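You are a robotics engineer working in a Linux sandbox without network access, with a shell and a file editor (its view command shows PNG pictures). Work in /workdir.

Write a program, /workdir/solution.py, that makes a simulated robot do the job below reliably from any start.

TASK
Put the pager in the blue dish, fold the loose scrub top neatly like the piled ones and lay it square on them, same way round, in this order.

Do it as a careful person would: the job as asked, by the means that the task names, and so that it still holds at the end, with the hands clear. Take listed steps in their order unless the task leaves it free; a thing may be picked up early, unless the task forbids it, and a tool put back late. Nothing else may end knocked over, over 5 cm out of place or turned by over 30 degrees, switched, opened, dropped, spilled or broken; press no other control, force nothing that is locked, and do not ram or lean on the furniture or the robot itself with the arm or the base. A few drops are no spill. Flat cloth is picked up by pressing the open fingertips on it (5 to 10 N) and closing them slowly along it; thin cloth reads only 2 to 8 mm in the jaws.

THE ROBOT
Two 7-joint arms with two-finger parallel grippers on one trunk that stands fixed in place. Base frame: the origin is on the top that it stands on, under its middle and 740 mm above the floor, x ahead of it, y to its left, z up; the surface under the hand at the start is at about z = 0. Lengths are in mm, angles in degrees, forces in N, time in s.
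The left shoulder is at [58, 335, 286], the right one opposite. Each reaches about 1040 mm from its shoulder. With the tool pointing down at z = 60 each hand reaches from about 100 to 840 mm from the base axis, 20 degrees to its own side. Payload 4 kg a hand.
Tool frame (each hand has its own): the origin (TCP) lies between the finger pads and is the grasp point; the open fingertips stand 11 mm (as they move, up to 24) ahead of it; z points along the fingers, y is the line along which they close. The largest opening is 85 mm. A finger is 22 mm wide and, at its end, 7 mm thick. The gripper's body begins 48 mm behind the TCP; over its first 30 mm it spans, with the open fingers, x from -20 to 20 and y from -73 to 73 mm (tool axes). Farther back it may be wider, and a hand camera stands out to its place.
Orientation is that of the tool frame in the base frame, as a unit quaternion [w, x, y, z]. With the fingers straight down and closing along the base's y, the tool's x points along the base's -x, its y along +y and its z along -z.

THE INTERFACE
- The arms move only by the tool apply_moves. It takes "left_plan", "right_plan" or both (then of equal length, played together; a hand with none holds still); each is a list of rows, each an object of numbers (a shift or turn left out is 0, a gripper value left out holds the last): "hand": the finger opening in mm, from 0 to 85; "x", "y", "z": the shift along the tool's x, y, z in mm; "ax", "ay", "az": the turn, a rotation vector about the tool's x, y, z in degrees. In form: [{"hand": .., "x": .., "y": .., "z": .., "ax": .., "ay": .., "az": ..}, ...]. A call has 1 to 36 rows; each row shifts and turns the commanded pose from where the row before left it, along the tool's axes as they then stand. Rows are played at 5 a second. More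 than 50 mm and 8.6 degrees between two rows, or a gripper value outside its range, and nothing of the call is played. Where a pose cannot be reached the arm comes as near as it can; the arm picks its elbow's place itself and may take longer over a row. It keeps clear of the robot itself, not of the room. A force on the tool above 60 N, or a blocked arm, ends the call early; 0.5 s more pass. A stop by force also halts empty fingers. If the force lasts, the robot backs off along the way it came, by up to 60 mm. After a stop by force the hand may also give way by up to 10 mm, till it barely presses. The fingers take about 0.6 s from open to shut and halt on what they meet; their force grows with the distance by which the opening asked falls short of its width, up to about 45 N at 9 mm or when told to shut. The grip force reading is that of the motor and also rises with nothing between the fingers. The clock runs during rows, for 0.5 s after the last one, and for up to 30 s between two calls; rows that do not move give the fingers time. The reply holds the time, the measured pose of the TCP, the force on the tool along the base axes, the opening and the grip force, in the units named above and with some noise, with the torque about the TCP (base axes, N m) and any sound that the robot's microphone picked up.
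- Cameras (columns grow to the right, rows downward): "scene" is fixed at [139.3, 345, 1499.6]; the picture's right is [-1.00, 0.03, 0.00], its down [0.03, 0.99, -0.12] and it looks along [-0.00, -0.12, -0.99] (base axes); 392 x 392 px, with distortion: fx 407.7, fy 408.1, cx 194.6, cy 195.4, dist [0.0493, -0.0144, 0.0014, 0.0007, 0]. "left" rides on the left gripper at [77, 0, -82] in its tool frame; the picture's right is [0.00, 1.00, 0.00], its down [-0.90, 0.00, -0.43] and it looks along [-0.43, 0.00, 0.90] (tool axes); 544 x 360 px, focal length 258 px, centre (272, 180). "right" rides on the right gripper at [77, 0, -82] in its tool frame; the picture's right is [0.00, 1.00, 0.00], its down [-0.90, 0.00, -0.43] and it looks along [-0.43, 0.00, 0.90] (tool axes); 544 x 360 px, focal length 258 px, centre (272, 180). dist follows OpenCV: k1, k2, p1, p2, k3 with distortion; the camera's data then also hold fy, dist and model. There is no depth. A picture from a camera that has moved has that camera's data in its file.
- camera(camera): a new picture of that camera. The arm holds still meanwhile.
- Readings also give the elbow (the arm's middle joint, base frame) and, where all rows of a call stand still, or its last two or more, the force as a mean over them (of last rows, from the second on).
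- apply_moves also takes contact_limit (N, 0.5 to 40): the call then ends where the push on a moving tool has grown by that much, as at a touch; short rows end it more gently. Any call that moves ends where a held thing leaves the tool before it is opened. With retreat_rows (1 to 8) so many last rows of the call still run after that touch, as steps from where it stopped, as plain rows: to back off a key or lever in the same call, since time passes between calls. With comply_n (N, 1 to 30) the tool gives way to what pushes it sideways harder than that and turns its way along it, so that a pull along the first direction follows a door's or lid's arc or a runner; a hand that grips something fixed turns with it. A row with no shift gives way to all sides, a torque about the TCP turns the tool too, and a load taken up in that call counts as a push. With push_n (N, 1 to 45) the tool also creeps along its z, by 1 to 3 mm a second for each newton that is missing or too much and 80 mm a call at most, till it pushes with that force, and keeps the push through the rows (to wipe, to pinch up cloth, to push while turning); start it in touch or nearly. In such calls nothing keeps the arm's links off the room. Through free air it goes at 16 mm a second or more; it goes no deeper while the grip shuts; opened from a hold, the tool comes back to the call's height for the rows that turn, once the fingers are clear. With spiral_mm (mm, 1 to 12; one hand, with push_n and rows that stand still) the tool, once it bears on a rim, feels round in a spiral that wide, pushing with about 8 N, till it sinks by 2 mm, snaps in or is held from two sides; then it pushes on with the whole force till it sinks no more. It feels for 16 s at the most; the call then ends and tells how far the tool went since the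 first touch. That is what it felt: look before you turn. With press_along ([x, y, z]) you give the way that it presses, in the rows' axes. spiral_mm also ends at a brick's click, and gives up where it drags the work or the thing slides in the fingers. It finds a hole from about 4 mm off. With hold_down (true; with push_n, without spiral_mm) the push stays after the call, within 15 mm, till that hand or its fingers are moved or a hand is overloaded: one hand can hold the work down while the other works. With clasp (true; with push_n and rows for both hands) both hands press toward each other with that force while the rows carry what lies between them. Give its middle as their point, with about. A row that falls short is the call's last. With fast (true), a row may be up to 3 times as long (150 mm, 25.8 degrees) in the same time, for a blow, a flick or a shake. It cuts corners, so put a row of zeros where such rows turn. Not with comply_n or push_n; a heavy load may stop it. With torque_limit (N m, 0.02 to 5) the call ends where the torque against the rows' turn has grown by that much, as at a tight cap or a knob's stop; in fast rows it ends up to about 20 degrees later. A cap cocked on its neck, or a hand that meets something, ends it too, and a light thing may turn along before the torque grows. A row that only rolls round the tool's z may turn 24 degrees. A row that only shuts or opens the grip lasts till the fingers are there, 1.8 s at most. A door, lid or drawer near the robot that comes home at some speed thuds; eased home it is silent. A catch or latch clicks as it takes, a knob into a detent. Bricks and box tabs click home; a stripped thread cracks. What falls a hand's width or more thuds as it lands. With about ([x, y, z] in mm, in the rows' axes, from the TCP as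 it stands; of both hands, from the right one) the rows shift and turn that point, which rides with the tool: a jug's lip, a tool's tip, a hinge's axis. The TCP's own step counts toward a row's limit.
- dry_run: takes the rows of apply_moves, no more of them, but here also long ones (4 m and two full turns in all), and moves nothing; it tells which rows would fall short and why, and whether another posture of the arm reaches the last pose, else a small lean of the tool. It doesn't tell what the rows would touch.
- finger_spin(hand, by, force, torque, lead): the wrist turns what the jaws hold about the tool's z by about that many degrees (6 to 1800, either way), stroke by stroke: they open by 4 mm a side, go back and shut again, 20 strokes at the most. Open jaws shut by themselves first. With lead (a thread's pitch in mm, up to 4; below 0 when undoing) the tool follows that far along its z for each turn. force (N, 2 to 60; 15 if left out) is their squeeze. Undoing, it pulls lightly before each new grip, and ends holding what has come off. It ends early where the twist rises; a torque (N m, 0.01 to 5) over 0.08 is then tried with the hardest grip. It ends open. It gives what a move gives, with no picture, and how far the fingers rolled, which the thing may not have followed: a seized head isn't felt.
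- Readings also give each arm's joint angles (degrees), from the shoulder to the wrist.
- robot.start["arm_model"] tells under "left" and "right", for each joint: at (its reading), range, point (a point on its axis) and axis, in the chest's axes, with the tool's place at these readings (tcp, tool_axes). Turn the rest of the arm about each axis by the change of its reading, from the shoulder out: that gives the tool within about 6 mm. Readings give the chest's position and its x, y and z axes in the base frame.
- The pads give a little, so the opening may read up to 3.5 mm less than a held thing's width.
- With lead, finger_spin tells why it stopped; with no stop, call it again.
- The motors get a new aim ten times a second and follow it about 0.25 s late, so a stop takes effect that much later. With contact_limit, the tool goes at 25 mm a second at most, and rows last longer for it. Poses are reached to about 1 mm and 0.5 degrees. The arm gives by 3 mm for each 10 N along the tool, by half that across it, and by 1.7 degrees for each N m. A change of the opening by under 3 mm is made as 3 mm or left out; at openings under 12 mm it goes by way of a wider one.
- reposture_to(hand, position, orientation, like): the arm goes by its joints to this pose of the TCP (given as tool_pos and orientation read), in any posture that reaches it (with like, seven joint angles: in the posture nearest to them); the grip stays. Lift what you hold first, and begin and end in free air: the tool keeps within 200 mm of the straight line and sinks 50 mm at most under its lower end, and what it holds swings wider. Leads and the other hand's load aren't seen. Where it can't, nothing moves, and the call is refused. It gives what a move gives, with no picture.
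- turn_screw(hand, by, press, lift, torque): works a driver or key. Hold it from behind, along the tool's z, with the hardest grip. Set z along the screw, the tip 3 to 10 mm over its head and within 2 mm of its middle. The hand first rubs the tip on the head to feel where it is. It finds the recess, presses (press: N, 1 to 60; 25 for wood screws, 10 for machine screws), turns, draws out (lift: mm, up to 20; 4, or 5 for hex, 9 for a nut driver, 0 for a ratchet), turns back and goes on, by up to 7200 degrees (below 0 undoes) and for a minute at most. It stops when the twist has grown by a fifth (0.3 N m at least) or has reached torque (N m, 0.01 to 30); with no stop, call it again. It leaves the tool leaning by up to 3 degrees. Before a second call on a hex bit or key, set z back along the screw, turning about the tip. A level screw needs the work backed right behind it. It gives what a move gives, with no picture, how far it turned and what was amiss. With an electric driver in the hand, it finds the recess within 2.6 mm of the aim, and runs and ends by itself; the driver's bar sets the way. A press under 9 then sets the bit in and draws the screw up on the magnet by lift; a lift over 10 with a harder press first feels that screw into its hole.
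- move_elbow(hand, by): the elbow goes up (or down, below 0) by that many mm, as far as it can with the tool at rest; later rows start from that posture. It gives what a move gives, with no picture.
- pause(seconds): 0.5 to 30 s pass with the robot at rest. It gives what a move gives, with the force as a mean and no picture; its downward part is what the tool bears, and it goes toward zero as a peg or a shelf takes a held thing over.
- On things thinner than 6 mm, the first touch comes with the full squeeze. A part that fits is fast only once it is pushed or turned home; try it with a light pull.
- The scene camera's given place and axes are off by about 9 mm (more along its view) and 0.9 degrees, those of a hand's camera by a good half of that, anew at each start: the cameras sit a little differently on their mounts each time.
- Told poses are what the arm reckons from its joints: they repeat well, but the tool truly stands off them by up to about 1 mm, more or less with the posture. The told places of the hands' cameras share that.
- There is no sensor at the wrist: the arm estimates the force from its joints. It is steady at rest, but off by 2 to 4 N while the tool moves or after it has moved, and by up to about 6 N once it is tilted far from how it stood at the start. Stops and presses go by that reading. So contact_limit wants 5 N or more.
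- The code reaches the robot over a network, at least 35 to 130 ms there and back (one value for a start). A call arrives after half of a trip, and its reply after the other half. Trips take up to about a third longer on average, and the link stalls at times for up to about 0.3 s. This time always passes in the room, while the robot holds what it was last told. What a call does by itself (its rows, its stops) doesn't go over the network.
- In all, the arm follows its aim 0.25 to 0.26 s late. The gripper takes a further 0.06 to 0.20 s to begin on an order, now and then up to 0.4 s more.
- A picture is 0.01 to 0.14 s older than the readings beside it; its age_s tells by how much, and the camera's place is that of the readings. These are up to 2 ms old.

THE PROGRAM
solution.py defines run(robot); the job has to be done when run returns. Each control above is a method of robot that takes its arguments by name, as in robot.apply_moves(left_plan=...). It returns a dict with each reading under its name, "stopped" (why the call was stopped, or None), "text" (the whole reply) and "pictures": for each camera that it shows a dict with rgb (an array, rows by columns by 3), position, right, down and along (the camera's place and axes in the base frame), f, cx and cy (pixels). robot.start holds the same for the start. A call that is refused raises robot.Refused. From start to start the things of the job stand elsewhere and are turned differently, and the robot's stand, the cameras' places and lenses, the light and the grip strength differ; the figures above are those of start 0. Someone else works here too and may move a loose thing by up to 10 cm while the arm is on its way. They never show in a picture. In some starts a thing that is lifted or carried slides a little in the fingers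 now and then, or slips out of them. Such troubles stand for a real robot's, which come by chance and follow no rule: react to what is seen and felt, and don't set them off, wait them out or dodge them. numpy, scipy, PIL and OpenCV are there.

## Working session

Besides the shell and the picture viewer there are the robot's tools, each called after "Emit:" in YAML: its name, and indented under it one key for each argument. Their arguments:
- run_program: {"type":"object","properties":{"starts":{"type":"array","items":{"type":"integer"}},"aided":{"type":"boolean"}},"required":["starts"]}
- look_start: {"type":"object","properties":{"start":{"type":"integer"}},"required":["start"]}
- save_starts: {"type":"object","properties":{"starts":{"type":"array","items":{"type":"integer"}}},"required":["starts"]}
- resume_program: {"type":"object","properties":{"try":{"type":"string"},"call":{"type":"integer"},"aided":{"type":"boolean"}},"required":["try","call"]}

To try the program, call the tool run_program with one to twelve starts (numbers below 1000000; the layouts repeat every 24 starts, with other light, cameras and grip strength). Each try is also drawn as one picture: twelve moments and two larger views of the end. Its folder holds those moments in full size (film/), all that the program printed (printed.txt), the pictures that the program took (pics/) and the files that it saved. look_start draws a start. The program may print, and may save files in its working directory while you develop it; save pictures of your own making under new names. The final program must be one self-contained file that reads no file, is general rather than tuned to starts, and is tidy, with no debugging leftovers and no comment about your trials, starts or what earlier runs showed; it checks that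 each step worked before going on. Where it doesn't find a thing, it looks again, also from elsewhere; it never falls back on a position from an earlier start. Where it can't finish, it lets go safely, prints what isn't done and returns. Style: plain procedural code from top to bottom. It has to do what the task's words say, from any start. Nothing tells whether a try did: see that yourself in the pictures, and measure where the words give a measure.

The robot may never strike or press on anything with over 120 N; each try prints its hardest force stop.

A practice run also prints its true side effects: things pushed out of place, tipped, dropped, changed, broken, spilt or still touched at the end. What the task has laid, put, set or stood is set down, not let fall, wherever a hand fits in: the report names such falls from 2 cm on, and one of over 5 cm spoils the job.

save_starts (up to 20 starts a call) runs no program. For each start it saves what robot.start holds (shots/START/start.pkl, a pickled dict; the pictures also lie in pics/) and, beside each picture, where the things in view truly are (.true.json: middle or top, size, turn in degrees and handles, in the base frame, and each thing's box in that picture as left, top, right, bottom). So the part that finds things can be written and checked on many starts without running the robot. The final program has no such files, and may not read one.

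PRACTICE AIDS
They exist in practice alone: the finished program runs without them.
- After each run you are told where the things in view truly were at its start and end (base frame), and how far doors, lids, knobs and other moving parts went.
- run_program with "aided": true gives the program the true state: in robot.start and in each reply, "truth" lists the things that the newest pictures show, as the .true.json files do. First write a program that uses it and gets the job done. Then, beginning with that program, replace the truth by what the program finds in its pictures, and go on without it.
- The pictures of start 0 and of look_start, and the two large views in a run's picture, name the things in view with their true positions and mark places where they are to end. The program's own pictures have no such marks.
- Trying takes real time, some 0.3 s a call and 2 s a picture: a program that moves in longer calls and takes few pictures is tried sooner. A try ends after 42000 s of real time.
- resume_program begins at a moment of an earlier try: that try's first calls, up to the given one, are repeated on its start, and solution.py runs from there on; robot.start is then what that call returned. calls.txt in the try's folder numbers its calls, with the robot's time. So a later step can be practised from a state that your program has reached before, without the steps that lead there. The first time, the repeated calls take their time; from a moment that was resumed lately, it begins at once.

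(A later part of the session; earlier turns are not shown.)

```bash
cd /workdir; cat src/c_vision.py
```

```text
# ---------------------------------------------------------------- pictures

def project(picture, points):
    """Pixels of base points; those behind the camera fall outside the picture."""
    ray = points - picture["position"]
    depth = np.maximum(ray @ picture["along"], 1e-3)
    return np.stack([picture["cx"] + picture["f"] * (ray @ picture["right"]) / depth,
                     picture["cy"] + picture["f"] * (ray @ picture["down"]) / depth], -1)


def sample(pictures, name, xy, z):
    """The named map's values at places at height z, each from the nearest camera that shows it; else nan."""
    points = np.concatenate([xy, np.full(xy.shape[:-1] + (1,), float(z))], -1)
    values, nearest = np.full(xy.shape[:-1], np.nan, np.float32), np.inf
    for picture in pictures:
        pixels = np.clip(project(picture, points), -10, 5000).astype(np.float32)
        seen = cv2.remap(picture[name], pixels[..., 0], pixels[..., 1], cv2.INTER_LINEAR, borderValue=np.nan)
        distance = np.where(np.isnan(seen), np.inf, np.linalg.norm(points - picture["position"], axis=-1))
        values, nearest = np.where(distance < nearest, seen, values), np.minimum(distance, nearest)
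    return values


def finger_edges(side, opening):
    """Points on four edges of an open fingertip, in the tool frame, clockwise for the right one."""
    inner, outer, tip = side * opening / 2, side * (opening / 2 + 7.3), 11.0
    edges = [((11, outer, tip - 11), (11, outer, tip - 2)),
             ((11, outer - side, tip), (11, inner + 1.5 * side, tip)),
             ((9, inner, tip), (-8, inner, tip)),
             ((-10.5, inner, tip - 3), (-10.5, inner, tip - 22))]
    return np.array([np.linspace(a, b, 8) for a, b in edges])


def corrected(picture, error):
    """The picture with its camera shifted along its own axes and rolled."""
    right, down, along = picture["right"], picture["down"], picture["along"]
    return dict(picture, position=picture["position"] + error[0] * right + error[1] * down + error[2] * along,
                right=right + error[3] * down, down=down - error[3] * right)


def mount_error(picture, pose, opening):
    """The correction that puts the open fingertips where the picture has them; None if unclear."""
    light = np.log(cv2.GaussianBlur(picture["rgb"].astype(np.float32).mean(2), (0, 0), 0.8) + 10)
    error = np.zeros(4)
    for search in (np.arange(-36, 36.1, 1.0), np.arange(-4, 4.1, 0.2)):
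        shifts = np.stack(np.meshgrid(search, search), -1).reshape(-1, 2)
        camera, rows, found = corrected(picture, error), [], []
        for side in (-1, 1):
            points = pose[0] + finger_edges(side, opening) @ pose[1].T
            pixels = project(camera, points)
            along = pixels[:, -1:] - pixels[:, :1]
            across = 1.5 * side * along[..., ::-1] * [-1, 1] / np.linalg.norm(along, axis=2, keepdims=True)
            contrast = 0
            for sign in (1, -1):
                at = ((pixels + sign * across).reshape(-1, 2) + shifts[:, None]).astype(np.float32)
                contrast = contrast + sign * cv2.remap(light, at[..., 0], at[..., 1], cv2.INTER_LINEAR)
            score = np.sqrt(np.maximum(contrast.reshape(-1, 4, 8).mean(2), 0)).mean(1)
            if score.max() < 0.45:
                return None
            u, v = (pixels[2, 0] - [picture["cx"], picture["cy"]]) / picture["f"]
            depth = (points[2, 0] - camera["position"]) @ camera["along"]
            rows += [[-1 / depth, 0, u / depth, v], [0, -1 / depth, v / depth, -u]]
            found += list(shifts[score.argmax()] / picture["f"])
        error = error + np.linalg.solve(rows, found)
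    return error if abs(np.degrees(error[3])) < 1.4 else None


def prepare(picture, pose, opening, error):
    """The picture with its camera corrected, and maps of what it shows (nan where the fingers are)."""
    picture = corrected(picture, error)
    rgb = cv2.GaussianBlur(picture["rgb"].astype(np.float32), (0, 0), 0.7) + 2
    plain = rgb[rgb.max(2) < 1.3 * rgb.min(2)]
    if len(plain) > 2000:
        light = plain.mean(1)
        white = np.median(plain[light >= np.percentile(light, 70)], 0)
    else:
        white = np.full(3, 2 * np.median(rgb))
    rgb = rgb / white
    red, green, blue = rgb[..., 0], rgb[..., 1], rgb[..., 2]
    cloth = np.minimum(((green - red) / (green + red) - 0.12) * 8, (1.17 - blue / green) * 5)
    cloth = np.where(rgb.max(2) < 0.09, -1, cloth)
    dish = np.minimum(blue / red - 1.9, (blue / green - 1.45) * 2)
    lime = np.where(green > red, np.clip((green - blue) / (green + blue) * 10 - 0.3, 0, 1), 0) * (cloth < 0)
    tips = project(picture, pose[0] + np.array([[13, -opening / 2, 26 - opening / 6],
                                                [-11, -opening / 2, 26 - opening / 6],
                                                [-11, opening / 2, 26 - opening / 6]]) @ pose[1].T)
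    rows, columns = np.mgrid[:rgb.shape[0], :rgb.shape[1]]
    aside = abs(columns - tips[1:, 0].mean()) - (tips[2, 0] - tips[1, 0]) / 2
    below = rows - tips[0, 1] + 1
    hidden = (below > 0) & (aside > -6) & ((aside < 38 + 1.3 * below) | (below > 80)) | (below > 115)
    maps = {"cloth": np.clip(cloth, -1, 1), "dish": np.clip(dish, -1, 1), "light": rgb.mean(2), "lime": lime}
    for name, image in maps.items():
        picture[name] = np.where(hidden, np.nan, image).astype(np.float32)
    return picture


def plan_view(pictures, name, middle, reach, z, step):
    """A map of the named kind on the plane at height z, and the place of each of its cells."""
    span = np.arange(-reach, reach, step)
    cells = np.asarray(middle) + np.stack(np.meshgrid(span, span, indexing="ij"), -1)
    return sample(pictures, name, cells, z), cells


def patches(pictures, name, middle, reach, z, step=2.0, close=6.0):
    """Connected patches of the named kind, holes filled, largest first."""
    values, cells = plan_view(pictures, name, middle, reach, z, step)
    kernel = np.ones((2 * round(close / step / 2) + 1,) * 2, np.uint8)
    mask = cv2.morphologyEx((values > 0).astype(np.uint8), cv2.MORPH_CLOSE, kernel)
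    unseen, found = cv2.dilate(np.isnan(values).astype(np.uint8), np.ones((5, 5), np.uint8)), []
    for contour in cv2.findContours(mask, cv2.RETR_EXTERNAL, cv2.CHAIN_APPROX_NONE)[0]:
        area = cv2.contourArea(contour) * step ** 2
        if area > 500:
            border = cells[contour[:, 0, 1], contour[:, 0, 0]]
            centre, size, angle = cv2.minAreaRect(border.astype(np.float32))
            found.append({"frame": (np.array(centre), angle if size[0] > size[1] else angle + 90),
                          "size": np.array([max(size), min(size)]) + step, "area": area, "border": border,
                          "whole": unseen[contour[:, 0, 1], contour[:, 0, 0]].mean() < 0.12})
    return sorted(found, key=lambda patch: -patch["area"])


def stations(lines, spacing=6.0):
    """Points along counter-clockwise outlines, with their outward normals."""
    points, normals = [], []
    for line in lines:
        for a, b in zip(np.array(line[:-1], float), np.array(line[1:], float)):
            count = max(1, round(norm(b - a) / spacing))
            points += [a + (b - a) * (k + 0.5) / count for k in range(count)]
            normals += [unit(azimuth(b - a) - 90)] * count
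    return np.array(points), np.array(normals)


def edge_gaps(pictures, name, points, normals, z, reach):
    """How far along each normal the nearest outer edge lies, and which points are in view."""
    steps = np.arange(-reach - 4, reach + 4.1, 1.0)
    values = sample(pictures, name, points[:, None] + steps[:, None] * normals[:, None], z)
    leaves = (values[:, :-7] > 0) & (values[:, 3:-4] > 0) & (values[:, 4:-3] <= 0) & (values[:, 7:] <= 0)
    at = steps[3:-4] + 0.5
    nearest = np.where(leaves, abs(at), np.inf).argmin(1)
    return np.where(leaves.any(1), at[nearest], np.nan), np.isfinite(values[:, len(steps) // 2])


def align(pictures, name, lines, frame, z, reach=40, slack=4.0):
    """Moves a frame till its outlines lie on the picture's edges. Also gives the share that does."""
    local, local_normals = stations(lines)
    for scale in np.geomspace(reach, slack, 8):
        points, normals = to_base(frame, local), local_normals @ axes_of(frame)
        gaps, _ = edge_gaps(pictures, name, points, normals, z, min(reach, round(2 * scale)))
        pivot, seen = points.mean(0), np.isfinite(gaps)
        arms = points - pivot
        rows = np.column_stack([normals, (arms[:, 0] * normals[:, 1] - arms[:, 1] * normals[:, 0]) / 100])[seen]
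        weighted = rows / (1 + (gaps[seen, None] / scale * 2) ** 2)
        move = np.linalg.solve(weighted.T @ rows + 0.3 * np.eye(3), weighted.T @ gaps[seen])
        turn = np.degrees(move[2] / 100)
        frame = (to_base((pivot + move[:2], turn), frame[0] - pivot), frame[1] + turn)
    gaps, in_view = edge_gaps(pictures, name, to_base(frame, local), local_normals @ axes_of(frame), z, reach)
    return frame, (abs(gaps) < slack).sum() / max(in_view.sum(), 0.4 * len(local))


def edge_point(pictures, frame, point, facing, length=50, z=8, reach=45):
    """The cloth's edge near a point of a frame, facing that way, in the frame; None if unseen."""
    points = point + np.arange(-length / 2, length / 2 + 1, 4.0)[:, None] * unit(facing + 90)
    normals = np.tile(unit(facing + frame[1]), (len(points), 1))
    gaps, _ = edge_gaps(pictures, "cloth", to_base(frame, points), normals, z, reach)
    return point + np.nanmedian(gaps) * unit(facing) if np.isfinite(gaps).mean() > 0.4 else None


def outline_shift(before, after, xy, guess, edge):
    """How far the cloth's outline round a place has moved between two sets of pictures; None if it is gone.

    At a plain edge, which runs in the direction given, the guess counts for more than at a corner.
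    """
    masks = []
    for pictures, reach in ((before, 90), (after, 180)):
        values, cells = plan_view(pictures, "cloth", xy, reach, 5, 2.0)
        masks.append(np.float32(np.sign(np.nan_to_num(values)) * (off_pile(cells) > 25)))
    shifts = cells[45:-44, 45:-44] - xy
    window = np.exp(-(shifts[:-1, :-1] ** 2).sum(2) / (45 if edge is None else 24) ** 2)
    old, new = np.float32((2 * masks[0] + abs(masks[0])) * window), masks[1]
    match = cv2.matchTemplate(new, old, cv2.TM_CCORR) / (cv2.matchTemplate(abs(new), abs(old), cv2.TM_CCORR) + 1)
    doubt = (shifts - guess) / 250 if edge is None else to_local((guess, edge), shifts) / (10, 70)
    best = np.argmax(match - (doubt ** 2).sum(2))
    dbg('  shift', shifts.reshape(-1, 2)[best], 'guess', guess, 'match', round(float(match.flat[best]), 2)) #DBG
    return shifts.reshape(-1, 2)[best] if match.flat[best] > 0.5 else None


def lettering(pictures, middle, reach, z):
    """Middle and direction of the white lettering on the cloth, or None."""
    values, cells = plan_view(pictures, "cloth", middle, reach, z, 1.5)
    light, _ = plan_view(pictures, "light", middle, reach, z, 1.5)
    cloth = (values > 0).astype(np.uint8)
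    if not cloth.any():
        return None
    inside = cv2.erode(cv2.morphologyEx(cloth, cv2.MORPH_CLOSE, np.ones((21, 21), np.uint8)), np.ones((7, 7), np.uint8))
    letters = ((inside > 0) & (values < 0.6) & (light > 1.22 * np.median(light[cloth > 0]))).astype(np.uint8)
    count, labels = cv2.connectedComponents(cv2.dilate(letters, np.ones((7, 7), np.uint8)))
    best = None
    for label in range(1, count):
        points = cells[(labels == label) & (letters > 0)]
        if len(points) > 60:
            spread, directions = np.linalg.eigh(np.cov(points.T))
            if 18 < np.sqrt(spread[1]) < 40 and np.sqrt(spread[0]) < 9 and (best is None or len(points) > best[0]):
                best = len(points), points.mean(0), azimuth(directions[:, 1])
    return best and best[1:]


# ---------------------------------------------------------------- finding the things

def find_table_edge(pictures):
    """The table's far edge as a frame whose x points off the table, or None."""
    points, slopes = [], []
    for picture in pictures:
        light, cells = plan_view([picture], "light", (450, 0), 800, 0, 4.0)
        things = np.fmax(*[sample([picture], name, cells, 0) for name in ("cloth", "dish")]) > 0
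        slope = np.stack(np.gradient(np.log(light + 0.1)), -1)
        keep = (np.linalg.norm(slope, axis=2) > 0.02) & (cv2.dilate(things.astype(np.uint8), np.ones((9, 9))) == 0)
        points.append(cells[keep])
        slopes.append(np.clip(slope[keep], -0.2, 0.2))
    points, slopes = np.concatenate(points), np.concatenate(slopes)
    best, bell = (0, 0, 0), np.exp(-(np.arange(-6, 7) / 3) ** 2)
    for angles in (np.arange(-80, 80.1, 1.0), np.arange(-1, 1.01, 0.2)):
        for angle in best[1] + angles:
            drops = np.histogram(points @ unit(angle), np.arange(199, 1000, 2), weights=-slopes @ unit(angle))[0]
            drops = np.convolve(drops, bell, "same")
            best = max(best, (drops.max(), angle, 200 + 2 * drops.argmax()))
    return (best[2] * unit(best[1]), best[1]) if best[0] > 12 else None


def find_pager(pictures, middle, reach, z=PAGER_HEIGHT):
    """The pager's frame, by matching a drawing of its face, or None."""
    best, angles = (0, np.asarray(middle), 0), np.arange(0, 360, 15.0)
    for step in (2.0, 1.0):
        span = np.arange(-46, 46.1, step)
        grid = np.stack(np.meshgrid(span, span, indexing="ij"), -1)
        light, cells = plan_view(pictures, "light", best[1], reach + 46, z, step)
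        lime = np.nan_to_num(sample(pictures, "lime", cells, z))
        coloured = np.fmax(*[sample(pictures, name, cells, z) for name in ("cloth", "dish")]) > 0
        light = np.where(coloured | np.isnan(light), 0.7, np.minimum(light, 0.9)).astype(np.float32)
        half, best = len(span) // 2, (0, *best[1:])
        for angle in best[2] + angles:
            x, y = np.moveaxis(to_local((0, angle), grid), -1, 0)
            display = (abs(x) < 30) & (abs(y - 7) < 10)
            keys = (abs(x) < 26) & (abs(wrap(x, 19)) < 6) & (abs(y + 13) < 4)
            body = (abs(x) < PAGER_SIZE[0] / 2) & (abs(y) < PAGER_SIZE[1] / 2) & ~display & ~keys
            score = 0
            for seen, drawn in ((light, ~body), (lime, display)):
                drawn = cv2.GaussianBlur(drawn.astype(np.float32), (0, 0), 2 / step)
                spread = np.sqrt(abs(cv2.blur(seen ** 2, x.shape) - cv2.blur(seen, x.shape) ** 2)) + 0.02
                match = cv2.filter2D(seen, -1, (drawn - drawn.mean()) / drawn.std() / drawn.size) / spread
                score = score + match[half:-half, half:-half] / 2
            row, column = np.unravel_index(score.argmax(), score.shape)
            if score[row, column] > best[0]:
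                best = score[row, column], cells[row + half, column + half], angle
        reach, angles = 8, np.arange(-12, 12.1, 1.5)
    state['score']=best[0] #DBG
    return best[1:] if best[0] > 0.48 else None


def find_dish(pictures, middle, reach):
    """The blue dish's frame, or None."""
    for picture in pictures:
        for patch in patches([picture], "dish", middle, reach, DISH_HEIGHT / 2):
            if patch["whole"] and np.all(abs(patch["size"] - 8 - DISH_SIZE) < 22):
                return patch["frame"]
    return None


def find_pile(pictures, middle, reach, z):
    """The frame of the pile's top piece, x toward its collar, or None."""
    for picture in pictures:
        for patch in patches([picture], "cloth", middle, reach, z, 4.0):
            if patch["whole"] and np.all(abs(patch["size"] - PILE_SIZE) < 50):
                centre, angle = patch["frame"]
                fits = [align([picture], "cloth", [PILE_OUTLINE], (centre, angle + turn), z, 24) for turn in (0, 180)]
                frame, share = max(fits, key=lambda fit: fit[1])
                if share > 0.45:
                    return frame
    return None


def find_outline(pictures, name, outline, guess, z, reach=40):
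    """The frame near a guessed one in which an outline lies on the picture's edges, or None."""
    frame, share = align(pictures, name, [outline], guess, z, reach)
    dbg('  outline', name, 'moved', to_local(guess, frame[0]), round(frame[1] - guess[1], 1), 'share', round(share, 2)) #DBG
    return frame if share > 0.55 else None


def find_loose_top(pictures, middle, reach):
    """The loose top's frame, from its lettering and the shoulder on that side, or None."""
    for picture in pictures:
        for patch in patches([picture], "cloth", middle, reach, 6, 4.0):
            found = patch["size"][0] > 450 and lettering([picture], patch["frame"][0], 220, 8)
            for turn in (-90, 90) if found else ():
                guess = (to_base((found[0], found[1] + turn), np.negative(LETTERING)), found[1] + turn)
                frame, share = align([picture], "cloth", [neck_outline(-340, -60)], guess, 4, 30)
                if share > 0.7:
                    return frame
    return None


def find_hem_corner(pictures, top):
    """The hem's corner that lay under the flat sleeve, as a frame with the cloth between its axes."""
    near = to_base(top, (-145, -375))
    borders = [patch["border"] for patch in patches(pictures, "cloth", near, 160, 2) if patch["area"] > 3000]
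    borders = [border for border in borders if np.median(to_local(state["room"], border)[:, 1]) > 0]
    if not borders:
        return None
    tip = borders[0][np.argmax(borders[0] @ unit(top[1] - 70))]
    return find_outline(pictures, "cloth", [(0, 90), (0, 0), (90, 0)], (tip, top[1] + 65), 2, 25)


def find_strip_end(pictures, body, half_widths):
    """The hem's two corners, near the robot and far from it, in the body's frame; None if unseen."""
    corners = []
    for side, half in zip((1, -1), half_widths):
        edge = edge_point(pictures, body, (HEM + 60, side * half), side * 90, reach=90)
        if edge is None:
            return None
        hem = edge_point(pictures, body, (HEM, edge[1] - side * 25), 180, 30)
        corners.append(np.array([HEM if hem is None else hem[0], edge[1]]))
    return corners


def find_shoulders(pictures, packet):
    """The folded top's shoulder edges and its sides beside them, left and right; None if unseen."""
    sides = [edge_point(pictures, packet, (-35, side * SHOULDER_WIDTH / 2), side * 90, 24, 10, 35) for side in (1, -1)]
    ends = [edge_point(pictures, packet, (0, side * 108), 0, 16, 3, 30) for side in (1, -1)]
    if any(edge is None for edge in sides + ends):
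        return None
    return np.array([[end[0], side[1]] for end, side in zip(ends, sides)])


def find_packet(pictures, guess):
    """The folded top's frame (origin between its shoulders) and its length from there; None if unseen."""
    for patch in patches(pictures, "cloth", guess[0], 300, 12, 1.5):
        if patch["whole"] and np.all(abs(patch["size"] - PILE_SIZE) < 70):
            frame = (patch["frame"][0], guess[1] + wrap(patch["frame"][1] - guess[1], 180))
            edges = [edge_point(pictures, frame, (x, side * patch["size"][1] / 2), side * 90, 60, 12)
                     for x in (-120, 90) for side in (1, -1)]
            if all(edge is not None for edge in edges):
                back, front = to_base(frame, (edges[0] + edges[1]) / 2), to_base(frame, (edges[2] + edges[3]) / 2)
                frame = (front, azimuth(front - back))
                outline = to_local(frame, patch["border"])[:, 0]
                shoulders = find_shoulders(pictures, (to_base(frame, (outline.max() - 22, 0)), frame[1]))
                dbg('  packet L', round(outline.max() - np.percentile(outline, 8)), 'W', round(edges[0][1] - edges[1][1]), round(edges[2][1] - edges[3][1]), shoulders) #DBG
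                if shoulders is not None:
                    front = outline.max() - 22 + shoulders[:, 0].mean()
                    return (to_base(frame, (front, 0)), frame[1]), front - np.percentile(outline, 8)
    return None
```

```bash
cd /workdir; sed -n 1,330p src/d_steps.py
```

```text
# ---------------------------------------------------------------- looking

def calibrate(hand, picture):
    """How a hand's camera sits on its mount, by this picture and the earlier ones."""
    opening, errors = reading(hand, "width"), state["mount errors"][hand]
    if opening > 80 and len(errors) < 5:
        error = mount_error(picture, pose_of(hand), opening)
        if error is not None:
            errors.append(error)
            dbg('  mount', hand, error * [1, 1, 1, 57.3]) #DBG
    return np.median(errors, 0) if errors else np.zeros(4)


def look(hand):
    """A new, prepared picture from a hand's camera."""
    picture = state["robot"].camera(camera=hand)["pictures"][hand]
    dbg_look(hand, picture) #DBG
    state["pictures"][hand] = prepare(picture, pose_of(hand), reading(hand, "width"), calibrate(hand, picture))
    return state["pictures"][hand]


def viewpoint(hand, xy, z, heading):
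    """An aim at height z that shows xy; where the hand has to lean, it stays back."""
    lean, inward = 6 * unit(heading) * (z > 350), -unit(outward(hand, xy))
    for back in range(0, 400, 20):
        target = aim(hand, xy + back * inward, z, heading, lean)
        if z * np.tan(np.radians((lean - target[4:]) @ inward)) < back + 40:
            break
    return target


def hover(spots):
    """Brings the open hands to where they show {hand: (xy, z, heading)}."""
    travel({hand: viewpoint(hand, *spot) for hand, spot in spots.items()})


def seek(hand, name, spot, find):
    """Looks from (xy, z, heading) till find() sees the thing, from higher up and other sides if need be."""
    xy, z, heading = spot
    for higher, turn in ((0, 0), (100, -35), (min(300, 520 - z), 25)):
        hover({hand: (xy, z + higher, heading + turn)})
        found = find([look(hand)])
        if found is not None:
            return found
        dbg('  not seen:', name) #DBG
    raise Trouble(f"could not find {name}")


def easy_heading(hand, xy, heading):
    """This heading or its opposite: the one that winds the wrist less and keeps the camera off the robot."""
    out = outward(hand, xy)

    def trouble(angle):
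        posts = (np.zeros(2), SHOULDER[HANDS[hand == "left"]][:2])
        return abs(angle - out) + 2 * max(0, 150 - min(norm(xy + 77 * unit(angle) - post) for post in posts))

    return min((out + wrap(heading + turn - out) for turn in (0, 180)), key=trouble)


# ---------------------------------------------------------------- carrying cloth

def retake(hands):
    """After a slip: a hand that still holds goes back, and the other pinches the cloth up where it fell."""
    stopped = state["reply"]["stopped"] or ""
    lost = [hand for hand in hands if reading(hand, "width") < 0.3 or f"({hand} hand)" in stopped]
    gone = {hand: aim_now(hand) - state["pinched at"][hand] for hand in hands}
    if max(norm(way[:3]) for way in gone.values()) > 280:
        raise Trouble("the top slipped out of the fingers in mid-air")
    print("The top slipped out of the fingers; taking it anew.")
    dbg_status('SLIP') #DBG
    move({hand: [shifted(state["pinched at"][hand], z=150 if hand in lost else 8)] for hand in hands}, 25)
    for hand in lost:
        (xy, heading, lean), manner, edge, before = state["pinches"][hand]
        drawn_along = gone[hand][:2] * (0.35 if len(hands) == 1 else 0.1)
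        shift = seek(hand, "the cloth that slipped", (xy, 190, heading),
                     lambda pictures: outline_shift(before, pictures, xy, drawn_along, edge))
        pinch({hand: (xy + shift, heading, lean)}, *manner)
    dbg_peek() #DBG


def carry(ways, step=35):
    """Carries pinched cloth through {hand: [(xy, z, heading), ...]}, and takes it anew if it slips."""
    for tries_left in (2, 1, 0):
        with contextlib.suppress(Slip):
            move({hand: [aim(hand, *point) for point in way] for hand, way in ways.items()}, step)
            dbg_status('carried') #DBG
            if all(reading(hand, "width") >= 0.3 for hand in ways):
                return
        if tries_left:
            retake(ways)
    raise Trouble("the top would not stay in the fingers")


# ---------------------------------------------------------------- places
# In the room's frame x = 0 is the table's far edge and y = 0 the side of the pile.
# The top is folded in a lane along the robot's front: x = 0 is its near fold, y = 0 its hem.

def room(x, y):
    return to_base(state["room"], (x, y))


def in_room(xy):
    return to_local(state["room"], xy)


def lane(x, y):
    return to_base(state["lane"], (x, y))


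def facing(angle):
    return state["lane"][1] + angle


def off_pile(points):
    return clearance(state["pile"], PILE_SIZE, points)


def set_room(edge, pile):
    side = to_local(edge, to_base(pile, PILE_OUTLINE))[:, 1].max() + 8
    state["room"], state["pile"] = (to_base(edge, (0, side)), edge[1]), pile


def set_lane():
    """Lays the lane clear of the pile, the dish, the arms' feet and the table's edges.

    Its side is 1 if it lies to the robot's left, where both hands reach the hem, and -1 if it
    lies to the right, where both reach the shoulders.
    """
    origins = np.stack(np.meshgrid(np.arange(80, 190, 3.0), np.arange(-600, 0, 3.0)), -1).reshape(-1, 1, 2)
    cloth = [(x, y) for x in range(0, 391, 39) for y in (0, 40, 80, 120, 250, 400, 550)]
    choices = []
    for angle in range(-15, 16):
        frames = (origins, angle)
        pile = off_pile(to_base(frames, cloth)).min(1)
        hand, collar = (clearance(state["dish"], DISH_SIZE, to_base(frames, points)).min(1) for points in
                        ([(-45, 640), (0, 655)], [(60, 685), (135, 670), (210, 685), (340, 625)]))
        depths = -in_room(to_base(frames, [(415, 550), (275, 650), (0, 0)]))[..., 0]
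        feet = -to_local(frames, [SHOULDER[name][:2] for name in HANDS])[..., 0].max(1)
        wishes = ((pile, 44, 4), (pile, 56, 0.1), (hand, 12, 2), (collar, 0, 0.1), (feet, 100, 0.5),
                  (depths.min(1), 22, 1), (TABLE_DEPTH - depths.max(1), 0, 2))
        cost = sum(weight * np.maximum(least - gap, 0) ** 2 for gap, least, weight in wishes)
        ahead, aside = (to_base(frames, (0, -HEM / 2))[:, 0] @ axes_of((0, angle)).T).T
        cost = cost + 2 * angle ** 2 + 0.1 * (ahead - 167) ** 2 + 0.02 * (abs(aside) - 210) ** 2
        choices.append((cost.min(), angle, origins[cost.argmin(), 0]))
    _, angle, origin = min(choices)
    state["lane"] = (origin, float(angle))
    state["side"] = 1 if lane(0, -HEM / 2)[1] > 0 else -1


# ---------------------------------------------------------------- the steps

def survey():
    """Finds the table's edge, the pile, the loose top, the dish and the pager."""
    finders = {"edge": find_table_edge,
               "pile": lambda pictures: find_pile(pictures, (450, 0), 850, 50),
               "top": lambda pictures: find_loose_top(pictures, (450, 0), 850),
               "dish": lambda pictures: find_dish(pictures, (450, 0), 850),
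               "pager": lambda pictures: find_pager(pictures[-1:], (350, -200), 550)
               or find_pager(pictures[-2:-1], (350, 200), 550)}
    found = dict.fromkeys(finders)
    for hand in HANDS:
        if hand in state["reply"]["pictures"]:
            calibrate(hand, state["reply"]["pictures"][hand])
    for spots in (((380, 300), (380, -300)), ((450, 50), (680, -470)), ((250, 600), (300, -100))):
        travel({hand: aim(hand, spot, 490, 0, (12, 0)) for hand, spot in zip(HANDS, spots)})
        pictures = [look(hand) for hand in HANDS]
        found = {name: found[name] or find(pictures) for name, find in finders.items()}
        if all(found.values()):
            state.update(found)
            set_room(found["edge"], found["pile"])
            dbg('survey', {k: (v[0].round().tolist(), round(v[1], 1)) for k, v in found.items()}) #DBG
            return
    raise Trouble("could not find the " + " or the ".join(name for name in found if not found[name]))


def locate_pager(hand, near):
    """The pager's frame as seen from right above it."""
    for _ in range(4):
        pager = seek(hand, "the pager", (near[0], 150, easy_heading(hand, near[0], near[1])),
                     lambda pictures: find_pager(pictures, near[0], 1.1 * reading(hand, "tool_pos")[2]))
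        dbg('  pager', pager[0], round(pager[1]), round(state['score'], 2)) #DBG
        if norm(pager[0] - pose_of(hand)[0][:2]) < 25 and pose_of(hand)[0][2] < 200:
            break
        near = pager
    return pager


def pick_pager(hand, pager):
    """Grips the pager across its width, with the fingertips just clear of what it lies on."""
    heading = easy_heading(hand, pager[0], pager[1])
    move({hand: [aim(hand, pager[0], z, heading, level=True) for z in (90, 50)]}, opening=70)
    move({hand: [aim(hand, pager[0], 22, heading, level=True)]}, 10, contact_limit=8)
    if state["reply"]["stopped"]:
        rise([hand], 5)
    set_opening([hand], 37)
    if abs(reading(hand, "width") - PAGER_SIZE[1]) > 6:
        raise Trouble("the fingers missed the pager")
    return aim_now(hand)[2]


def bring_pager(hand, grip_height):
    """Carries the pager low over the table and sets it down in the dish, wherever that now is."""
    start, dish, z = aim_now(hand), state["dish"], grip_height + 45
    heading = easy_heading(hand, dish[0], dish[1] + 90)
    ys = in_room(start[:2])[1], in_room(dish[0])[1]
    way = [shifted(start, z=45)]
    if abs(ys[1] - ys[0]) > 250:
        way += [aim(hand, room(-150, y), z, turn) for y, turn in zip(np.linspace(*ys, 5)[[1, 3]], (start[3], heading))]
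    move({hand: way + [aim(hand, dish[0], z, heading)]}, 35)
    seen = find_outline([look(hand)], "dish", rectangle(DISH_SIZE), dish, DISH_HEIGHT - 2)
    for higher in (130, 260):
        if seen is None:
            move({hand: [aim(hand, dish[0], z + higher, heading)]})
            seen = find_dish([look(hand)], dish[0], 300)
    if seen is None:
        raise Trouble("could not find the dish")
    state["dish"], heading = seen, heading + wrap(seen[1] + 90 - heading, 180)
    move({hand: [aim(hand, seen[0], height, heading, level=True) for height in (z, z - 12)]})
    for limit in (6, 8):
        move({hand: [aim(hand, seen[0], 22, heading, level=True)]}, 10, contact_limit=limit)
        if aim_now(hand)[2] < grip_height + 9:
            break
    if reading(hand, "width") < PAGER_SIZE[1] - 6:
        raise Trouble("the pager slipped out of the fingers")
    dbg_status('set down') #DBG
    set_opening([hand], 62)
    rise([hand], 60)


def put_pager_in_dish():
    upright = np.zeros((1, 2))
    hand = min(HANDS, key=lambda hand: sum(strain(hand, xyz(state[name][0], 25), upright)[0]
                                           for name in ("pager", "dish")))
    other = HANDS[hand == "left"]
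    hover({other: (SHOULDER[other][:2] + (330, 150 if other == "left" else -150), 350, 0)})
    pager = state["pager"]
    for _ in range(7):
        pager = locate_pager(hand, pager)
        if norm(pager[0] - state["dish"][0]) < 200:
            state["dish"] = seek(hand, "the dish", (state["dish"][0], 220, aim_now(hand)[3]),
                                 lambda pictures: find_dish(pictures, state["dish"][0], 300))
            corners = to_local(state["dish"], to_base(pager, rectangle(PAGER_SIZE)))
            dbg('  in dish', abs(corners).max(0)) #DBG
            if np.all(abs(corners) < np.array(DISH_SIZE) / 2):
                return
        try:
            bring_pager(hand, pick_pager(hand, pager))
        except Trouble as trouble:
            print(f"Taking the pager anew: {trouble}.")
            let_go()
        now = aim_now(hand)
        pager = (now[:2], now[3])
    raise Trouble("the pager would not stay in the fingers")


def over_pile(turn=-90):
    return state["pile"][0], 440, state["pile"][1] + turn


def over_packet():
    return state["packet"][0], 440, state["packet"][1] - 90 * state["side"]


def locate_pile(turn=-90):
    return seek("right", "the pile", over_pile(turn),
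                lambda pictures: find_pile(pictures, state["pile"][0], 420, state.get("pile height", 60) - 10))


def measure_pile():
    """Finds the pile's place and, by a light touch, its height."""
    set_room(state["edge"], locate_pile())
    xy, heading = state["pile"][0], aim_now("right")[3]
    move({"right": [aim("right", xy, 150, heading, level=True)]})
    move({"right": [aim("right", xy, 20, heading, level=True)]}, 10, contact_limit=7)
    state["pile height"] = aim_now("right")[2] - tip_height(aim_now("right"), 85)
    dbg_status('pile height %.1f' % state["pile height"]) #DBG
    rise(["right"], 150)


def locate_shoulder():
    """The loose top's frame as seen from right above its flat shoulder."""
    top = state["top"]
    for _ in range(4):
        hover({"left": (to_base(top, (-55, -230)), 150, top[1] - 28)})
        seen = find_outline([look("left")], "cloth", neck_outline(-330, -60), top, 3, 30)
        if seen is not None and norm(to_local(top, to_base(seen, (-55, -230))) - (-55, -230)) < 20:
            return seen
        middle = to_base(top, (-150, -50))
        top = seen or seek("left", "the loose top", (middle, 480, top[1]),
                           lambda pictures: find_loose_top(pictures, middle, 600))
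    raise Trouble("could not find the loose top's shoulder")


def spread_top():
    """Lifts the top by a shoulder and the hem's corner on that side, and lays it out in the lane, face up."""
    set_lane()
    dbg('lane', state["lane"], state["side"]) #DBG
    top, flip = locate_shoulder(), 90 * (state["side"] - 1)
    pinch({"left": (to_base(top, (shoulder_x(232) - 6.5, -232)), top[1] - 28, 0)})
    carry({"left": [(to_base(top, (-70, -120)), 220, top[1] + 20)]})
    corner = seek("right", "the hem's corner", (to_base(top, (-145, -365)), 170, top[1] + 150 + flip),
                  lambda pictures: find_hem_corner(pictures, top))
    dbg('corner', corner[0], round(corner[1])) #DBG
    pinch({"right": (to_base(corner, (23, 23)), corner[1] + 90 + flip, 0)}, height=-1, corners=["right"])
    near = 115 + max(to_local(state["lane"], SHOULDER[hand][:2])[0] for hand in HANDS)
    far = 453
    while far > 350 and (min(off_pile(lane(far - 5, y)) for y in (25, 125)) < 40 or in_room(lane(far, 605))[0] > 20):
        far -= 5
    dbg('near', near, 'far', far) #DBG
    way = [(238, 630), (near + 120, 600), (near, far - near + 35), (far - 300, 340), (far, 40)]
    left = [(278, 425, 330, 45), (258, 545, 500, 70)] + [(x, 605, z, 70) for x, z in way]
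    right = [(238, 85, 250, 130), (248, 50, 500, 100)] + [(min(x, far - 5), 25, z, 90) for x, z in way]
    carry({"left": [(lane(x, y), z, facing(turn)) for x, y, z, turn in left],
           "right": [(lane(x, y), z, facing(turn + flip)) for x, y, z, turn in right]})
    release(facing(0), [(5, 0, 0), (7, 15, 0)], opening=40)
    state["body"] = (lane(far - 212, 665), facing(90))


def look_at_top(right, left, find_hem):
    """Looks at both ends of the top as it lies in the lane.

    Gives the picture of the neck, the neck's frame and what find_hem() sees in the body's frame.
    """
    body, heading = state["body"], facing(90 * state["side"])
    spots = {hand: (to_base(body, (x, -30)), 280, heading) for hand, x in zip(HANDS, (-60, HEM + 60))}
    hover(spots)

    def find_neck(pictures):
```

```bash
cd /workdir; sed -n 330,620p src/d_steps.py; cat src/z_debug.py; cat dev/x_324.py
```

```text
    def find_neck(pictures):
        neck = find_outline(pictures, "cloth", neck_outline(right, left), body, 4)
        return neck and (pictures, neck)

    pictures, neck = seek("left", "the collar", spots["left"], find_neck)
    state["body"] = (neck[0], facing(90))
    dbg('neck', neck[0], round(neck[1] - facing(90), 1)) #DBG
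    return pictures, neck, seek("right", "the hem", spots["right"], find_hem)


def table_width(frame, point):
    """How far the table reaches from a point of a frame, straight across the lane."""
    return -in_room(to_base(frame, point))[0] / unit(facing(0) - state["room"][1])[0]


def hem_at_fold(pictures):
    """The hem's edge where it is to be folded, in the body's frame; its usual place if it touches the pile."""
    usual = np.array([HEM, -min(161, table_width(state["body"], (HEM + 22, 0)) - 30)])
    hem = edge_point(pictures, state["body"], usual, 180, z=3)
    return usual if hem is None and off_pile(to_base(state["body"], usual)) < 33 else hem


def turn_over():
    """Lifts the top by its far fold line and lays it face down toward the robot, that side folded in."""
    _, neck, hem = look_at_top(-150, 130, hem_at_fold)
    spots = to_base(neck, (shoulder_x(150) - 18, -150)), to_base(state["body"], hem + (22, 0))
    dbg('hem', hem, 'spots', spots) #DBG
    heading = facing(90 * state["side"])
    pinch({hand: (spot, heading, 0) for hand, spot in zip(HANDS, spots)}, 45, corners=["right"])
    past_edge = table_width(state["lane"], (0, 450)) < 460
    hang = [(488, 520), (488, 400)] if past_edge else [(560, 540), (470, 450)]
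    way = [(to_local(state["lane"], spots[0])[0] - 28, 100), (338, 540), *hang, (288, 300), (70, 110), (0, 33)]
    carry({hand: [(lane(x, y), z, heading) for x, z in way] for hand, y in zip(HANDS, (631, 25))})
    release(facing(180), [(20, 0, 0), (22, 15, 0)])
    state["body"] = (lane(135, 666), facing(90))


def fold_far_side():
    """Folds the far side in by its sleeve and the hem's corner."""
    pictures, _, (near, far) = look_at_top(-250, 60, lambda shown: find_strip_end(shown, state["body"], (125, 255)))
    body, heading = state["body"], facing(90 * state["side"])
    reach = min(table_width(body, (-120, 0)) - 20, 275)
    sleeve = edge_point(pictures, body, (shoulder_x(reach - 15), 15 - reach), 0, 20, 3)
    fold = edge_point(pictures, body, (-100, 138), 90)
    if sleeve is None or fold is None:
        raise Trouble("the top does not lie flat")
    half = np.clip(SHOULDER_WIDTH - fold[1] - 4, 130, 142)
    spots = {"left": np.array([sleeve[0] - 36, -reach]), "right": far + (22, 22)}
    travels = {"left": 2 * (reach - half - 27), "right": max(18, 2 * (near[1] - far[1] - 22 - HEM_WIDTH - 22))}
    dbg('near', near, 'far', far, 'fold', fold, 'sleeve', sleeve, 'reach', reach, 'travels', travels) #DBG
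    pinch({hand: (to_base(body, spot), heading, 0) for hand, spot in spots.items()}, height=0, corners=["right"])
    ways = {}
    for hand, spot in spots.items():
        radius = (travels[hand] - 18) / 2
        arc = [(18 + radius * (1 - c), 29 + 0.9 * radius * s) for c, s in map(unit, range(30, 180, 30))]
        ways[hand] = [(to_base(body, spot + (0, y)), z, heading) for y, z in arc + [(travels[hand], 36)]]
    carry(ways, 25)
    release(facing(180), [(31, 0, 0), (33, 15, 0)])


def look_at_strip():
    """Checks the top as folded lengthwise. Gives the picture of its neck, its hem's corners and its chest's middle."""
    halves = (SHOULDER_WIDTH / 2,) * 2
    pictures, _, corners = look_at_top(-110, 110, lambda pictures: find_strip_end(pictures, state["body"], halves))
    sides = [edge_point(pictures, state["body"], (-150, side * halves[0]), side * 90, 160) for side in (1, -1)]
    dbg('strip', corners, sides, [edge_point(pictures, state["body"], (x, -141), -90, 8) for x in (-40, -70, -100, -130)]) #DBG
    if any(side is None for side in sides) or corners[0][1] - corners[1][1] > HEM_WIDTH + 45:
        raise Trouble("the sides did not stay folded")
    return pictures, corners, (sides[0] + sides[1]) / 2


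def bite_corners(left, right, toward):
    """Bites two corners of the strip, given in the body's frame. Gives the frame of that end, x along the strip."""
    spots = dict(zip(HANDS, to_base(state["body"], [left, right])))
    middle = (spots["left"] + spots["right"]) / 2
    end = (middle, azimuth(to_base(state["body"], toward) - middle))
    heading = end[1] - 90 * state["side"]
    hover({hand: (spot, 200, heading) for hand, spot in spots.items()})
    pinch({hand: (spot, heading, 0) for hand, spot in spots.items()}, 42, 3, end[1], 4, corners=HANDS)
    state["bites"] = {hand: to_local(end, spot) for hand, spot in spots.items()}
    dbg_peek() #DBG
    return end


def carry_end(*legs):
    """Carries the bitten end along legs of (frame, [(x, z, slope of the cloth), ...]); a slanting end stays so."""
    carry({hand: [(to_base(frame, (x - inset * unit(slope)[0], 0.99 * y)), 24 + z - inset * unit(slope)[1],
                   frame[1] - 90 * state["side"]) for frame, way in legs for x, z, slope in way]
           for hand, (inset, y) in state["bites"].items()})


def lay_end_down(frame, way):
    """Brings the bitten end down low and taut along a way, and strokes it flat."""
    carry_end((frame, way))
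    release(frame[1], [(0, -3, 0), (55, -3, 0), (57, 15, 0)])


def fold_hem_over():
    """Draws the strip toward the pile by its hem, and folds the hem over to the shoulders: face down."""
    _, (near, far), chest = look_at_strip()
    hem = bite_corners(far + (15, 6), near + (15, -6), chest)
    carry_end((hem, [(27, 80, 130), (57, 200, 110), (-23, 260, 130), (-133, 260, 140), (22, 280, 90), (110, 265, 60)]))
    guess = (to_base(hem, (402 - COLLAR_TIP, 0)), hem[1])
    pictures = [look(hand) for hand in HANDS]
    neck = ((find_outline(pictures, "cloth", neck_outline(-125, 125), guess, 4) or guess)[0], hem[1])
    sides = [edge_point(pictures, neck, (-110, side * SHOULDER_WIDTH / 2), side * 90, 100) for side in (1, -1)]
    chest = to_base(neck, (-110, 0) if any(side is None for side in sides) else (sides[0] + sides[1]) / 2)
    chest = (chest, azimuth(chest - hem[0]))
    dbg('mid-arc', neck[0], sides, 'axis', hem[1], chest[1]) #DBG
    lay_end_down(chest, [(-105, 190, 45), (-48, 90, 25), (-20, 36, 10), (0, 18, 0)])
    state["packet"] = (to_base(chest, (110 + COLLAR_TIP - PILE_SIZE[0] / 2, 0)), chest[1])


def fold_shoulders_over():
    """Draws the strip beside the pile by its shoulders, and folds them over the hem: face up.

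    The hands stay low, or the sleeves would fall open.
    """
    pictures, corners, _ = look_at_strip()
    shoulders = find_shoulders(pictures, state["body"])
    dbg('shoulders', shoulders) #DBG
    if shoulders is None:
        raise Trouble("could not find the strip's shoulders")
    neck = bite_corners(shoulders[0] + (-25, -9), shoulders[1] + (-25, 9), np.mean(corners, 0))
    guess = (room(-385, 232), state["room"][1] + 192)
    carry_end((neck, [(-15, 50, 150)]),
              (guess, [(-420, 80, 140), (-575, 100, 130), (-450, 130, 100), (-340, 115, 50), (-170, 115, 28)]))
    pictures = [look(hand) for hand in HANDS]
    sides = [edge_point(pictures, guess, (-70, side * HEM_WIDTH / 2), side * 90, 80, 10, 70) for side in (1, -1)]
    end = edge_point(pictures, guess, (0, 0), 0, 220, 6, 70)
    aside = 0 if any(side is None for side in sides) else (sides[0][1] + sides[1][1]) / 2
    hem = to_base(guess, (0 if end is None else end[0], aside))
    hem = (hem, azimuth(hem - to_base(guess, (-575, 0))))
    dbg('mid-arc', sides, end, in_room(hem[0]), hem[1] - state["room"][1]) #DBG
    lay_end_down(hem, [(-66, 120, 24), (-6, 115, 20), (20, 70, 12), (30, 32, 6), (34, 14, 0)])
    state["packet"] = (to_base(hem, (85 - PILE_SIZE[0] / 2, 0)), hem[1])


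def fold_across():
    if state["side"] > 0:
        fold_hem_over()
    else:
        fold_shoulders_over()


def turn_packet():
    """Slides the folded top round so that both hands reach its collar, clear of the robot's post."""
    if state["side"] > 0:
        (x, y, turn), lag, presses = (-275, 238, 24), 12, (85, -130)
    else:
        (x, y, turn), lag, presses = (-160, 215, 172), 4, (-130, 80)
    start, angle = state["packet"]
    end = room(x, y)

    def in_reach(heading):
        return strain("right", xyz(to_base((end, heading), (145, -105)), 95), -19 * unit(heading)[None])[0] < 900

    while state["side"] > 0 and turn > 2 and not in_reach(state["room"][1] + turn + lag):
        turn -= 1
    dbg('turn', turn) #DBG
    turn = wrap(state["room"][1] + turn - angle)
    frames = [(start + (end - start) * share, angle + turn * share) for share in np.linspace(0, 1, 11)]
    press_and_slide({hand: [(to_base(frame, (press, 0)), frame[1] + 90 * (state["side"] - 1)) for frame in frames]
                     for hand, press in zip(HANDS, presses)}, 17, 4, 60)
    state["packet"] = (end, angle + turn + lag)


def locate_packet():
    """The folded top's frame (origin between its shoulders), its length from there and its width."""
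    guess, side = state["packet"], state["side"]
    packet, length = seek("left", "the folded top", over_packet(), lambda pictures: find_packet(pictures, guess))
    if side < 0:
        untwist("left", aim_now("left"))
    hover({hand: (to_base(packet, (-35, y * side)), 140, packet[1] - 90 * side) for hand, y in zip(HANDS, (150, -55))})
    shoulders = find_shoulders([look(hand) for hand in HANDS], packet)
    dbg('packet', packet, 'length', length, 'near', shoulders) #DBG
    if shoulders is None:
        raise Trouble("could not find the folded top's shoulders")
    return (to_base(packet, shoulders.mean(0)), packet[1]), length, shoulders[0, 1] - shoulders[1, 1]


def carry_packet(frame, way, floor=0):
    """Carries the packet's held end through [(x, z), ...] of a frame."""
    ways = {hand: [] for hand in HANDS}
    for hand, (y, lean) in state["grips"].items():
        for x, z in way:
            xy = to_base(frame, (x, y))
            ways[hand].append((xy, 24 + floor + z, frame[1] - 90, lean * unit(outward(hand, xy))))
    carry(ways, 32)


def lay_on_pile():
    """Takes the packet by its shoulders and hem and lays it on the pile, fold first.

    A face-down packet turns over on the way. A face-up one goes to a pile that the left
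    hand only reaches leaning, and that lean makes it hang a little aside.
    """
    side, floor = state["side"], state["pile height"]
    hover({"left": over_packet(), "right": over_pile(90)})
    views = [locate_pile(turn) for turn in (90, -90)]
    pile = state["pile"] = ((views[0][0] + views[1][0]) / 2, views[0][1] + wrap(views[1][1] - views[0][1]) / 2)
    packet, length, width = locate_packet()
    half, heading, hem = width / 2 - 42, packet[1] - 90 * side, 2 * length - 640
    state["grips"] = {"left": (half, 0 if side > 0 else 42), "right": (-half, 0)}
    opening, creep = 85, 36
    inside = float(np.clip(hem + 35 - opening, 5, 40)) if side > 0 else 30
    dbg('inside', inside) #DBG
    spots = {hand: to_base(packet, (-inside - opening / 2, y * side)) for hand, (y, _) in state["grips"].items()}
    lean = 0 if side > 0 else norm(aim("left", to_base(pile, (70, -half)), floor + 35, pile[1] + 90)[4:])
    pinch({"left": (spots["left"], heading, lean), "right": (spots["right"], heading, 0)},
          opening, -2, packet[1] + 180, 10, creep, inside + 8 if side > 0 else 0)
    dbg_peek() #DBG

    held, hang = (to_base(packet, (-inside - opening / 2 - creep, 0)), heading + 90), length - inside - opening
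    lift = [(-10, 60), (-50, 190), (-110, 310), (-130, 400)] if side > 0 else [(0, 400)]
    carry_packet(held, lift)
    fold = (to_base(pile, ((8 if side > 0 else -5) - length / 2, -4)), pile[1] + 180)
    between = ((to_base(held, (lift[-1][0], 0)) + fold[0]) / 2, held[1] + wrap(fold[1] - held[1]) / 2)
    carry_packet(between, [(0, 430)])
    landing = fold if side > 0 else (to_base(fold, (5, 23)), fold[1])
    carry_packet(landing, [(30, hang + 70), (30, hang + 25), (20, hang - 10), (-25, hang - 55)], floor)
    carry_packet(fold, [(-120, hang - 130), (70 - hang, 90), (-hang, 25) if side > 0 else (14 - hang, 76)], floor)
    if side > 0:
        release(pile[1], [(44, 0, 12), (88 + inside, -4, 24), (123 + inside, -12, 24)])
    else:
        unpinch(pile[1], opening, floor)
        hover({"left": (room(-200, 400), 300, facing(0))})
        dbg_extra(81) #DBG
        for y in (-half - 10, half + 10):
            stroke = [(to_base(pile, (x, y)), pile[1] + 90) for x in np.linspace(104, 142, 9)]
            press_and_slide({"right": stroke}, floor + 7, 5, 0)


def check_result():
    """Looks whether the top lies square on the pile, lettering up."""
    pile, z = state["pile"], state["pile height"]
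    place = np.add(LETTERING, (PILE_SIZE[0] / 2 - COLLAR_TIP, 0))

    def find(pictures):
        words = lettering(pictures, to_base(pile, place), 110, z + 22)
        return words and (*words, patches(pictures, "cloth", pile[0], 400, z + 12)[0]["border"])

    hover({"left": (room(-200, 400), 300, facing(0)), "right": over_pile()})
    middle, angle, border = seek("right", "the lettering", over_pile(), find)
    shift = to_local(pile, middle) - place
    overhang = abs(to_local(pile, border)).max(0) - np.array(PILE_SIZE) / 2
    dbg('lettering', shift, wrap(angle - pile[1] - 90, 180), 'overhang', overhang) #DBG
    dbg_extra() #DBG
    if np.any(abs(shift) > (45, 25)) or max(overhang) > 25 or abs(wrap(angle - pile[1] - 90, 180)) > 11:
        raise Trouble("the top does not lie square on the pile")


def let_go():
    """Lowers what the hands hold till it rests, opens them and lifts them clear."""
    holding = [hand for hand in HANDS if 0.3 < reading(hand, "width") < PAGER_SIZE[1] + 6]
    if holding:
        move({hand: [shifted(aim_now(hand), z=min(0, 26 - aim_now(hand)[2]))] for hand in holding}, contact_limit=8)
    low = [hand for hand in HANDS if aim_now(hand)[2] < 200]
    if low or holding:
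        set_opening(set(low + holding), 62)
        rise(set(low + holding), 100)


STEPS = [("finding the things", survey), ("putting the pager in the dish", put_pager_in_dish),
         ("measuring the pile", measure_pile), ("spreading the top", spread_top),
         ("turning it over", turn_over), ("folding its far side", fold_far_side),
         ("folding it across", fold_across), ("turning the packet", turn_packet),
         ("laying it on the pile", lay_on_pile), ("checking that it lies square", check_result)]


def run(robot):
    state.update({"robot": robot, "reply": robot.start, "pictures": {}, "pinches": {},
                  "mount errors": {hand: [] for hand in HANDS}})
    first = dbg_begin(robot) #DBG
    for index, (_, step) in enumerate(STEPS):
        if dbg_step(index, first): continue #DBG
        try:
            step()
        except (Trouble, robot.Refused) as trouble:
            print(f"Stopped: {trouble}. Not done: {', '.join(name for name, _ in STEPS[index:])}.")
            try:
                let_go()
            except (Trouble, robot.Refused) as trouble:
                print(f"Could not clear the hands: {trouble}.")
            return
    print("The pager is in the dish and the folded top lies on the pile.")


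# dev only
import os, pickle, time
np.set_printoptions(precision=1, suppress=True, linewidth=200)
RESUME = None  #RESUME
STOP = 99
D = {"t0": time.time(), "n": 0, "truth": None}
def fmt(a):
    if isinstance(a, (float, np.floating)): return '%.4g' % a
    if isinstance(a, dict): return '{' + ', '.join(f'{k}: {fmt(v)}' for k, v in a.items()) + '}'
    if isinstance(a, (list, tuple)): return '(' + ' '.join(map(fmt, a)) + ')'
    return str(a)
def dbg(*a):
    with open('log.txt', 'a') as f: print(*map(fmt, a), file=f)
def dbg_status(tag):
    r = state["reply"]
    dbg(' ', tag, 't=%.0f/%.0f' % (r['time_s'], time.time() - D['t0']), r['stopped'] and 'STOP' or '', *[f"|{h[0]} {[round(v) for v in r[h+'_tool_pos']]} w{r[h+'_width']} F{[round(v) for v in r[h+'_contact_force']]} j3={round(r[h+'_joint angles'][2])}" for h in HANDS])
def dbg_call(paths, first, options):
    if state["reply"]["stopped"]: dbg('   STOPPED', state["reply"]["stopped"][:90])
    for h, p in paths.items():
        t = p[min(len(p), first + 36) - 1]; pos, R = pose_of(h)
        e = norm(pos - pose_at(t)[0]); a = np.degrees(Rotation.from_matrix(R.T @ orientation(t[3], t[4:])).magnitude())
        if (e > 6.5 or a > 2.5) and not options: dbg('   SHORT', h, round(e, 1), round(a, 1), t.round(), reading(h, 'joint angles'))
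def dbg_truth():
    for t in D["truth"] or []:
        if t['name'] == 'teal scrub top' and t['centre'] != D.get('last'):
            f = lambda a: [int(v) for v in a]; c = t['own_corners']; D['last'] = t['centre']
            dbg('   TRUE H-', f(c[0]), 'H+', f(c[1]), 'T+', f(c[2]), 'T-', f(c[3]), 'neck', f(t['neck']), 'top', t['top_z'])
            if D['step'] >= 8:
                fr = state['packet'] if t['centre'][2] < 40 else state['pile']
                if D['step'] == 9 or t['centre'][2] < 40: dbg('   CORNERS', [tuple(f(to_local(fr, q[:2]))) + (int(q[2]),) for q in t['corners']], 'neck', f(to_local(fr, t['neck'][:2])), 'H', [f(to_local(fr, q[:2])) for q in c[:2]], t['lies_open'])
def dbg_look(hand, picture):
    dbg_truth()
    pickle.dump((picture, pose_of(hand), reading(hand, 'width'), state["mount errors"][hand]), open('look%02d_%d_%s.pkl' % (D['n'], D['step'], hand[0]), 'wb')); D['n'] += 1
def dbg_peek():
    for hand in HANDS:
        p = state["robot"].camera(camera=hand)["pictures"][hand]; dbg_truth()
        cv2.imwrite('peek%02d_%d_%s.png' % (D['n'], D['step'], hand[0]), p['rgb'][:, :, ::-1]); D['n'] += 1
class Spy:
    def __init__(s, robot): s.robot = robot; s.Refused = robot.Refused; s.calls = 0
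    def __getattr__(s, name):
        def call(**k):
            s.calls += 1; r = getattr(s.robot, name)(**k)
            if name == 'camera': D["truth"] = r.get('truth')
            return r
        return call
def dbg_begin(robot):
    state["robot"] = Spy(robot)
    if not RESUME or robot.start.get('time_s', 9) < 1: return 0
    state.update(pickle.load(open(f'/workdir/runs/{RESUME[0]}/state{RESUME[1]}.pk', 'rb')))
    state["reply"] = robot.start if 'left_tool_pos' in robot.start else robot.pause(seconds=0.5)
    return RESUME[1]
def dbg_step(index, first):
    if index < first or index > STOP: return True
    D['step'] = index
    pickle.dump({k: v for k, v in state.items() if k not in ('robot', 'reply', 'pictures', 'pinches')}, open(f'state{index}.pk', 'wb'))
    dbg('==', index, STEPS[index][0], 'calls', state["robot"].calls, 't=%.0f/%.0f' % (state["reply"]['time_s'], time.time() - D['t0']))
def dbg_extra(tag=91):
    pile = state["pile"]; step, D['step'] = D['step'], tag; back = aim_now("right"); heading = pile[1] + (90 if tag < 90 else -90)
    for x in (-65, 65):
        hover({"right": (to_base(pile, (x - 10, 10 if tag < 90 else -50 if state['side'] < 0 else -10)), 320, heading)}); look("right")
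    D['step'] = step
def dbg_packet(): pass
def run(robot):
    state.update({"robot": robot, "reply": robot.start}); D['step'] = 1
    print(robot.start.get('text'))
```

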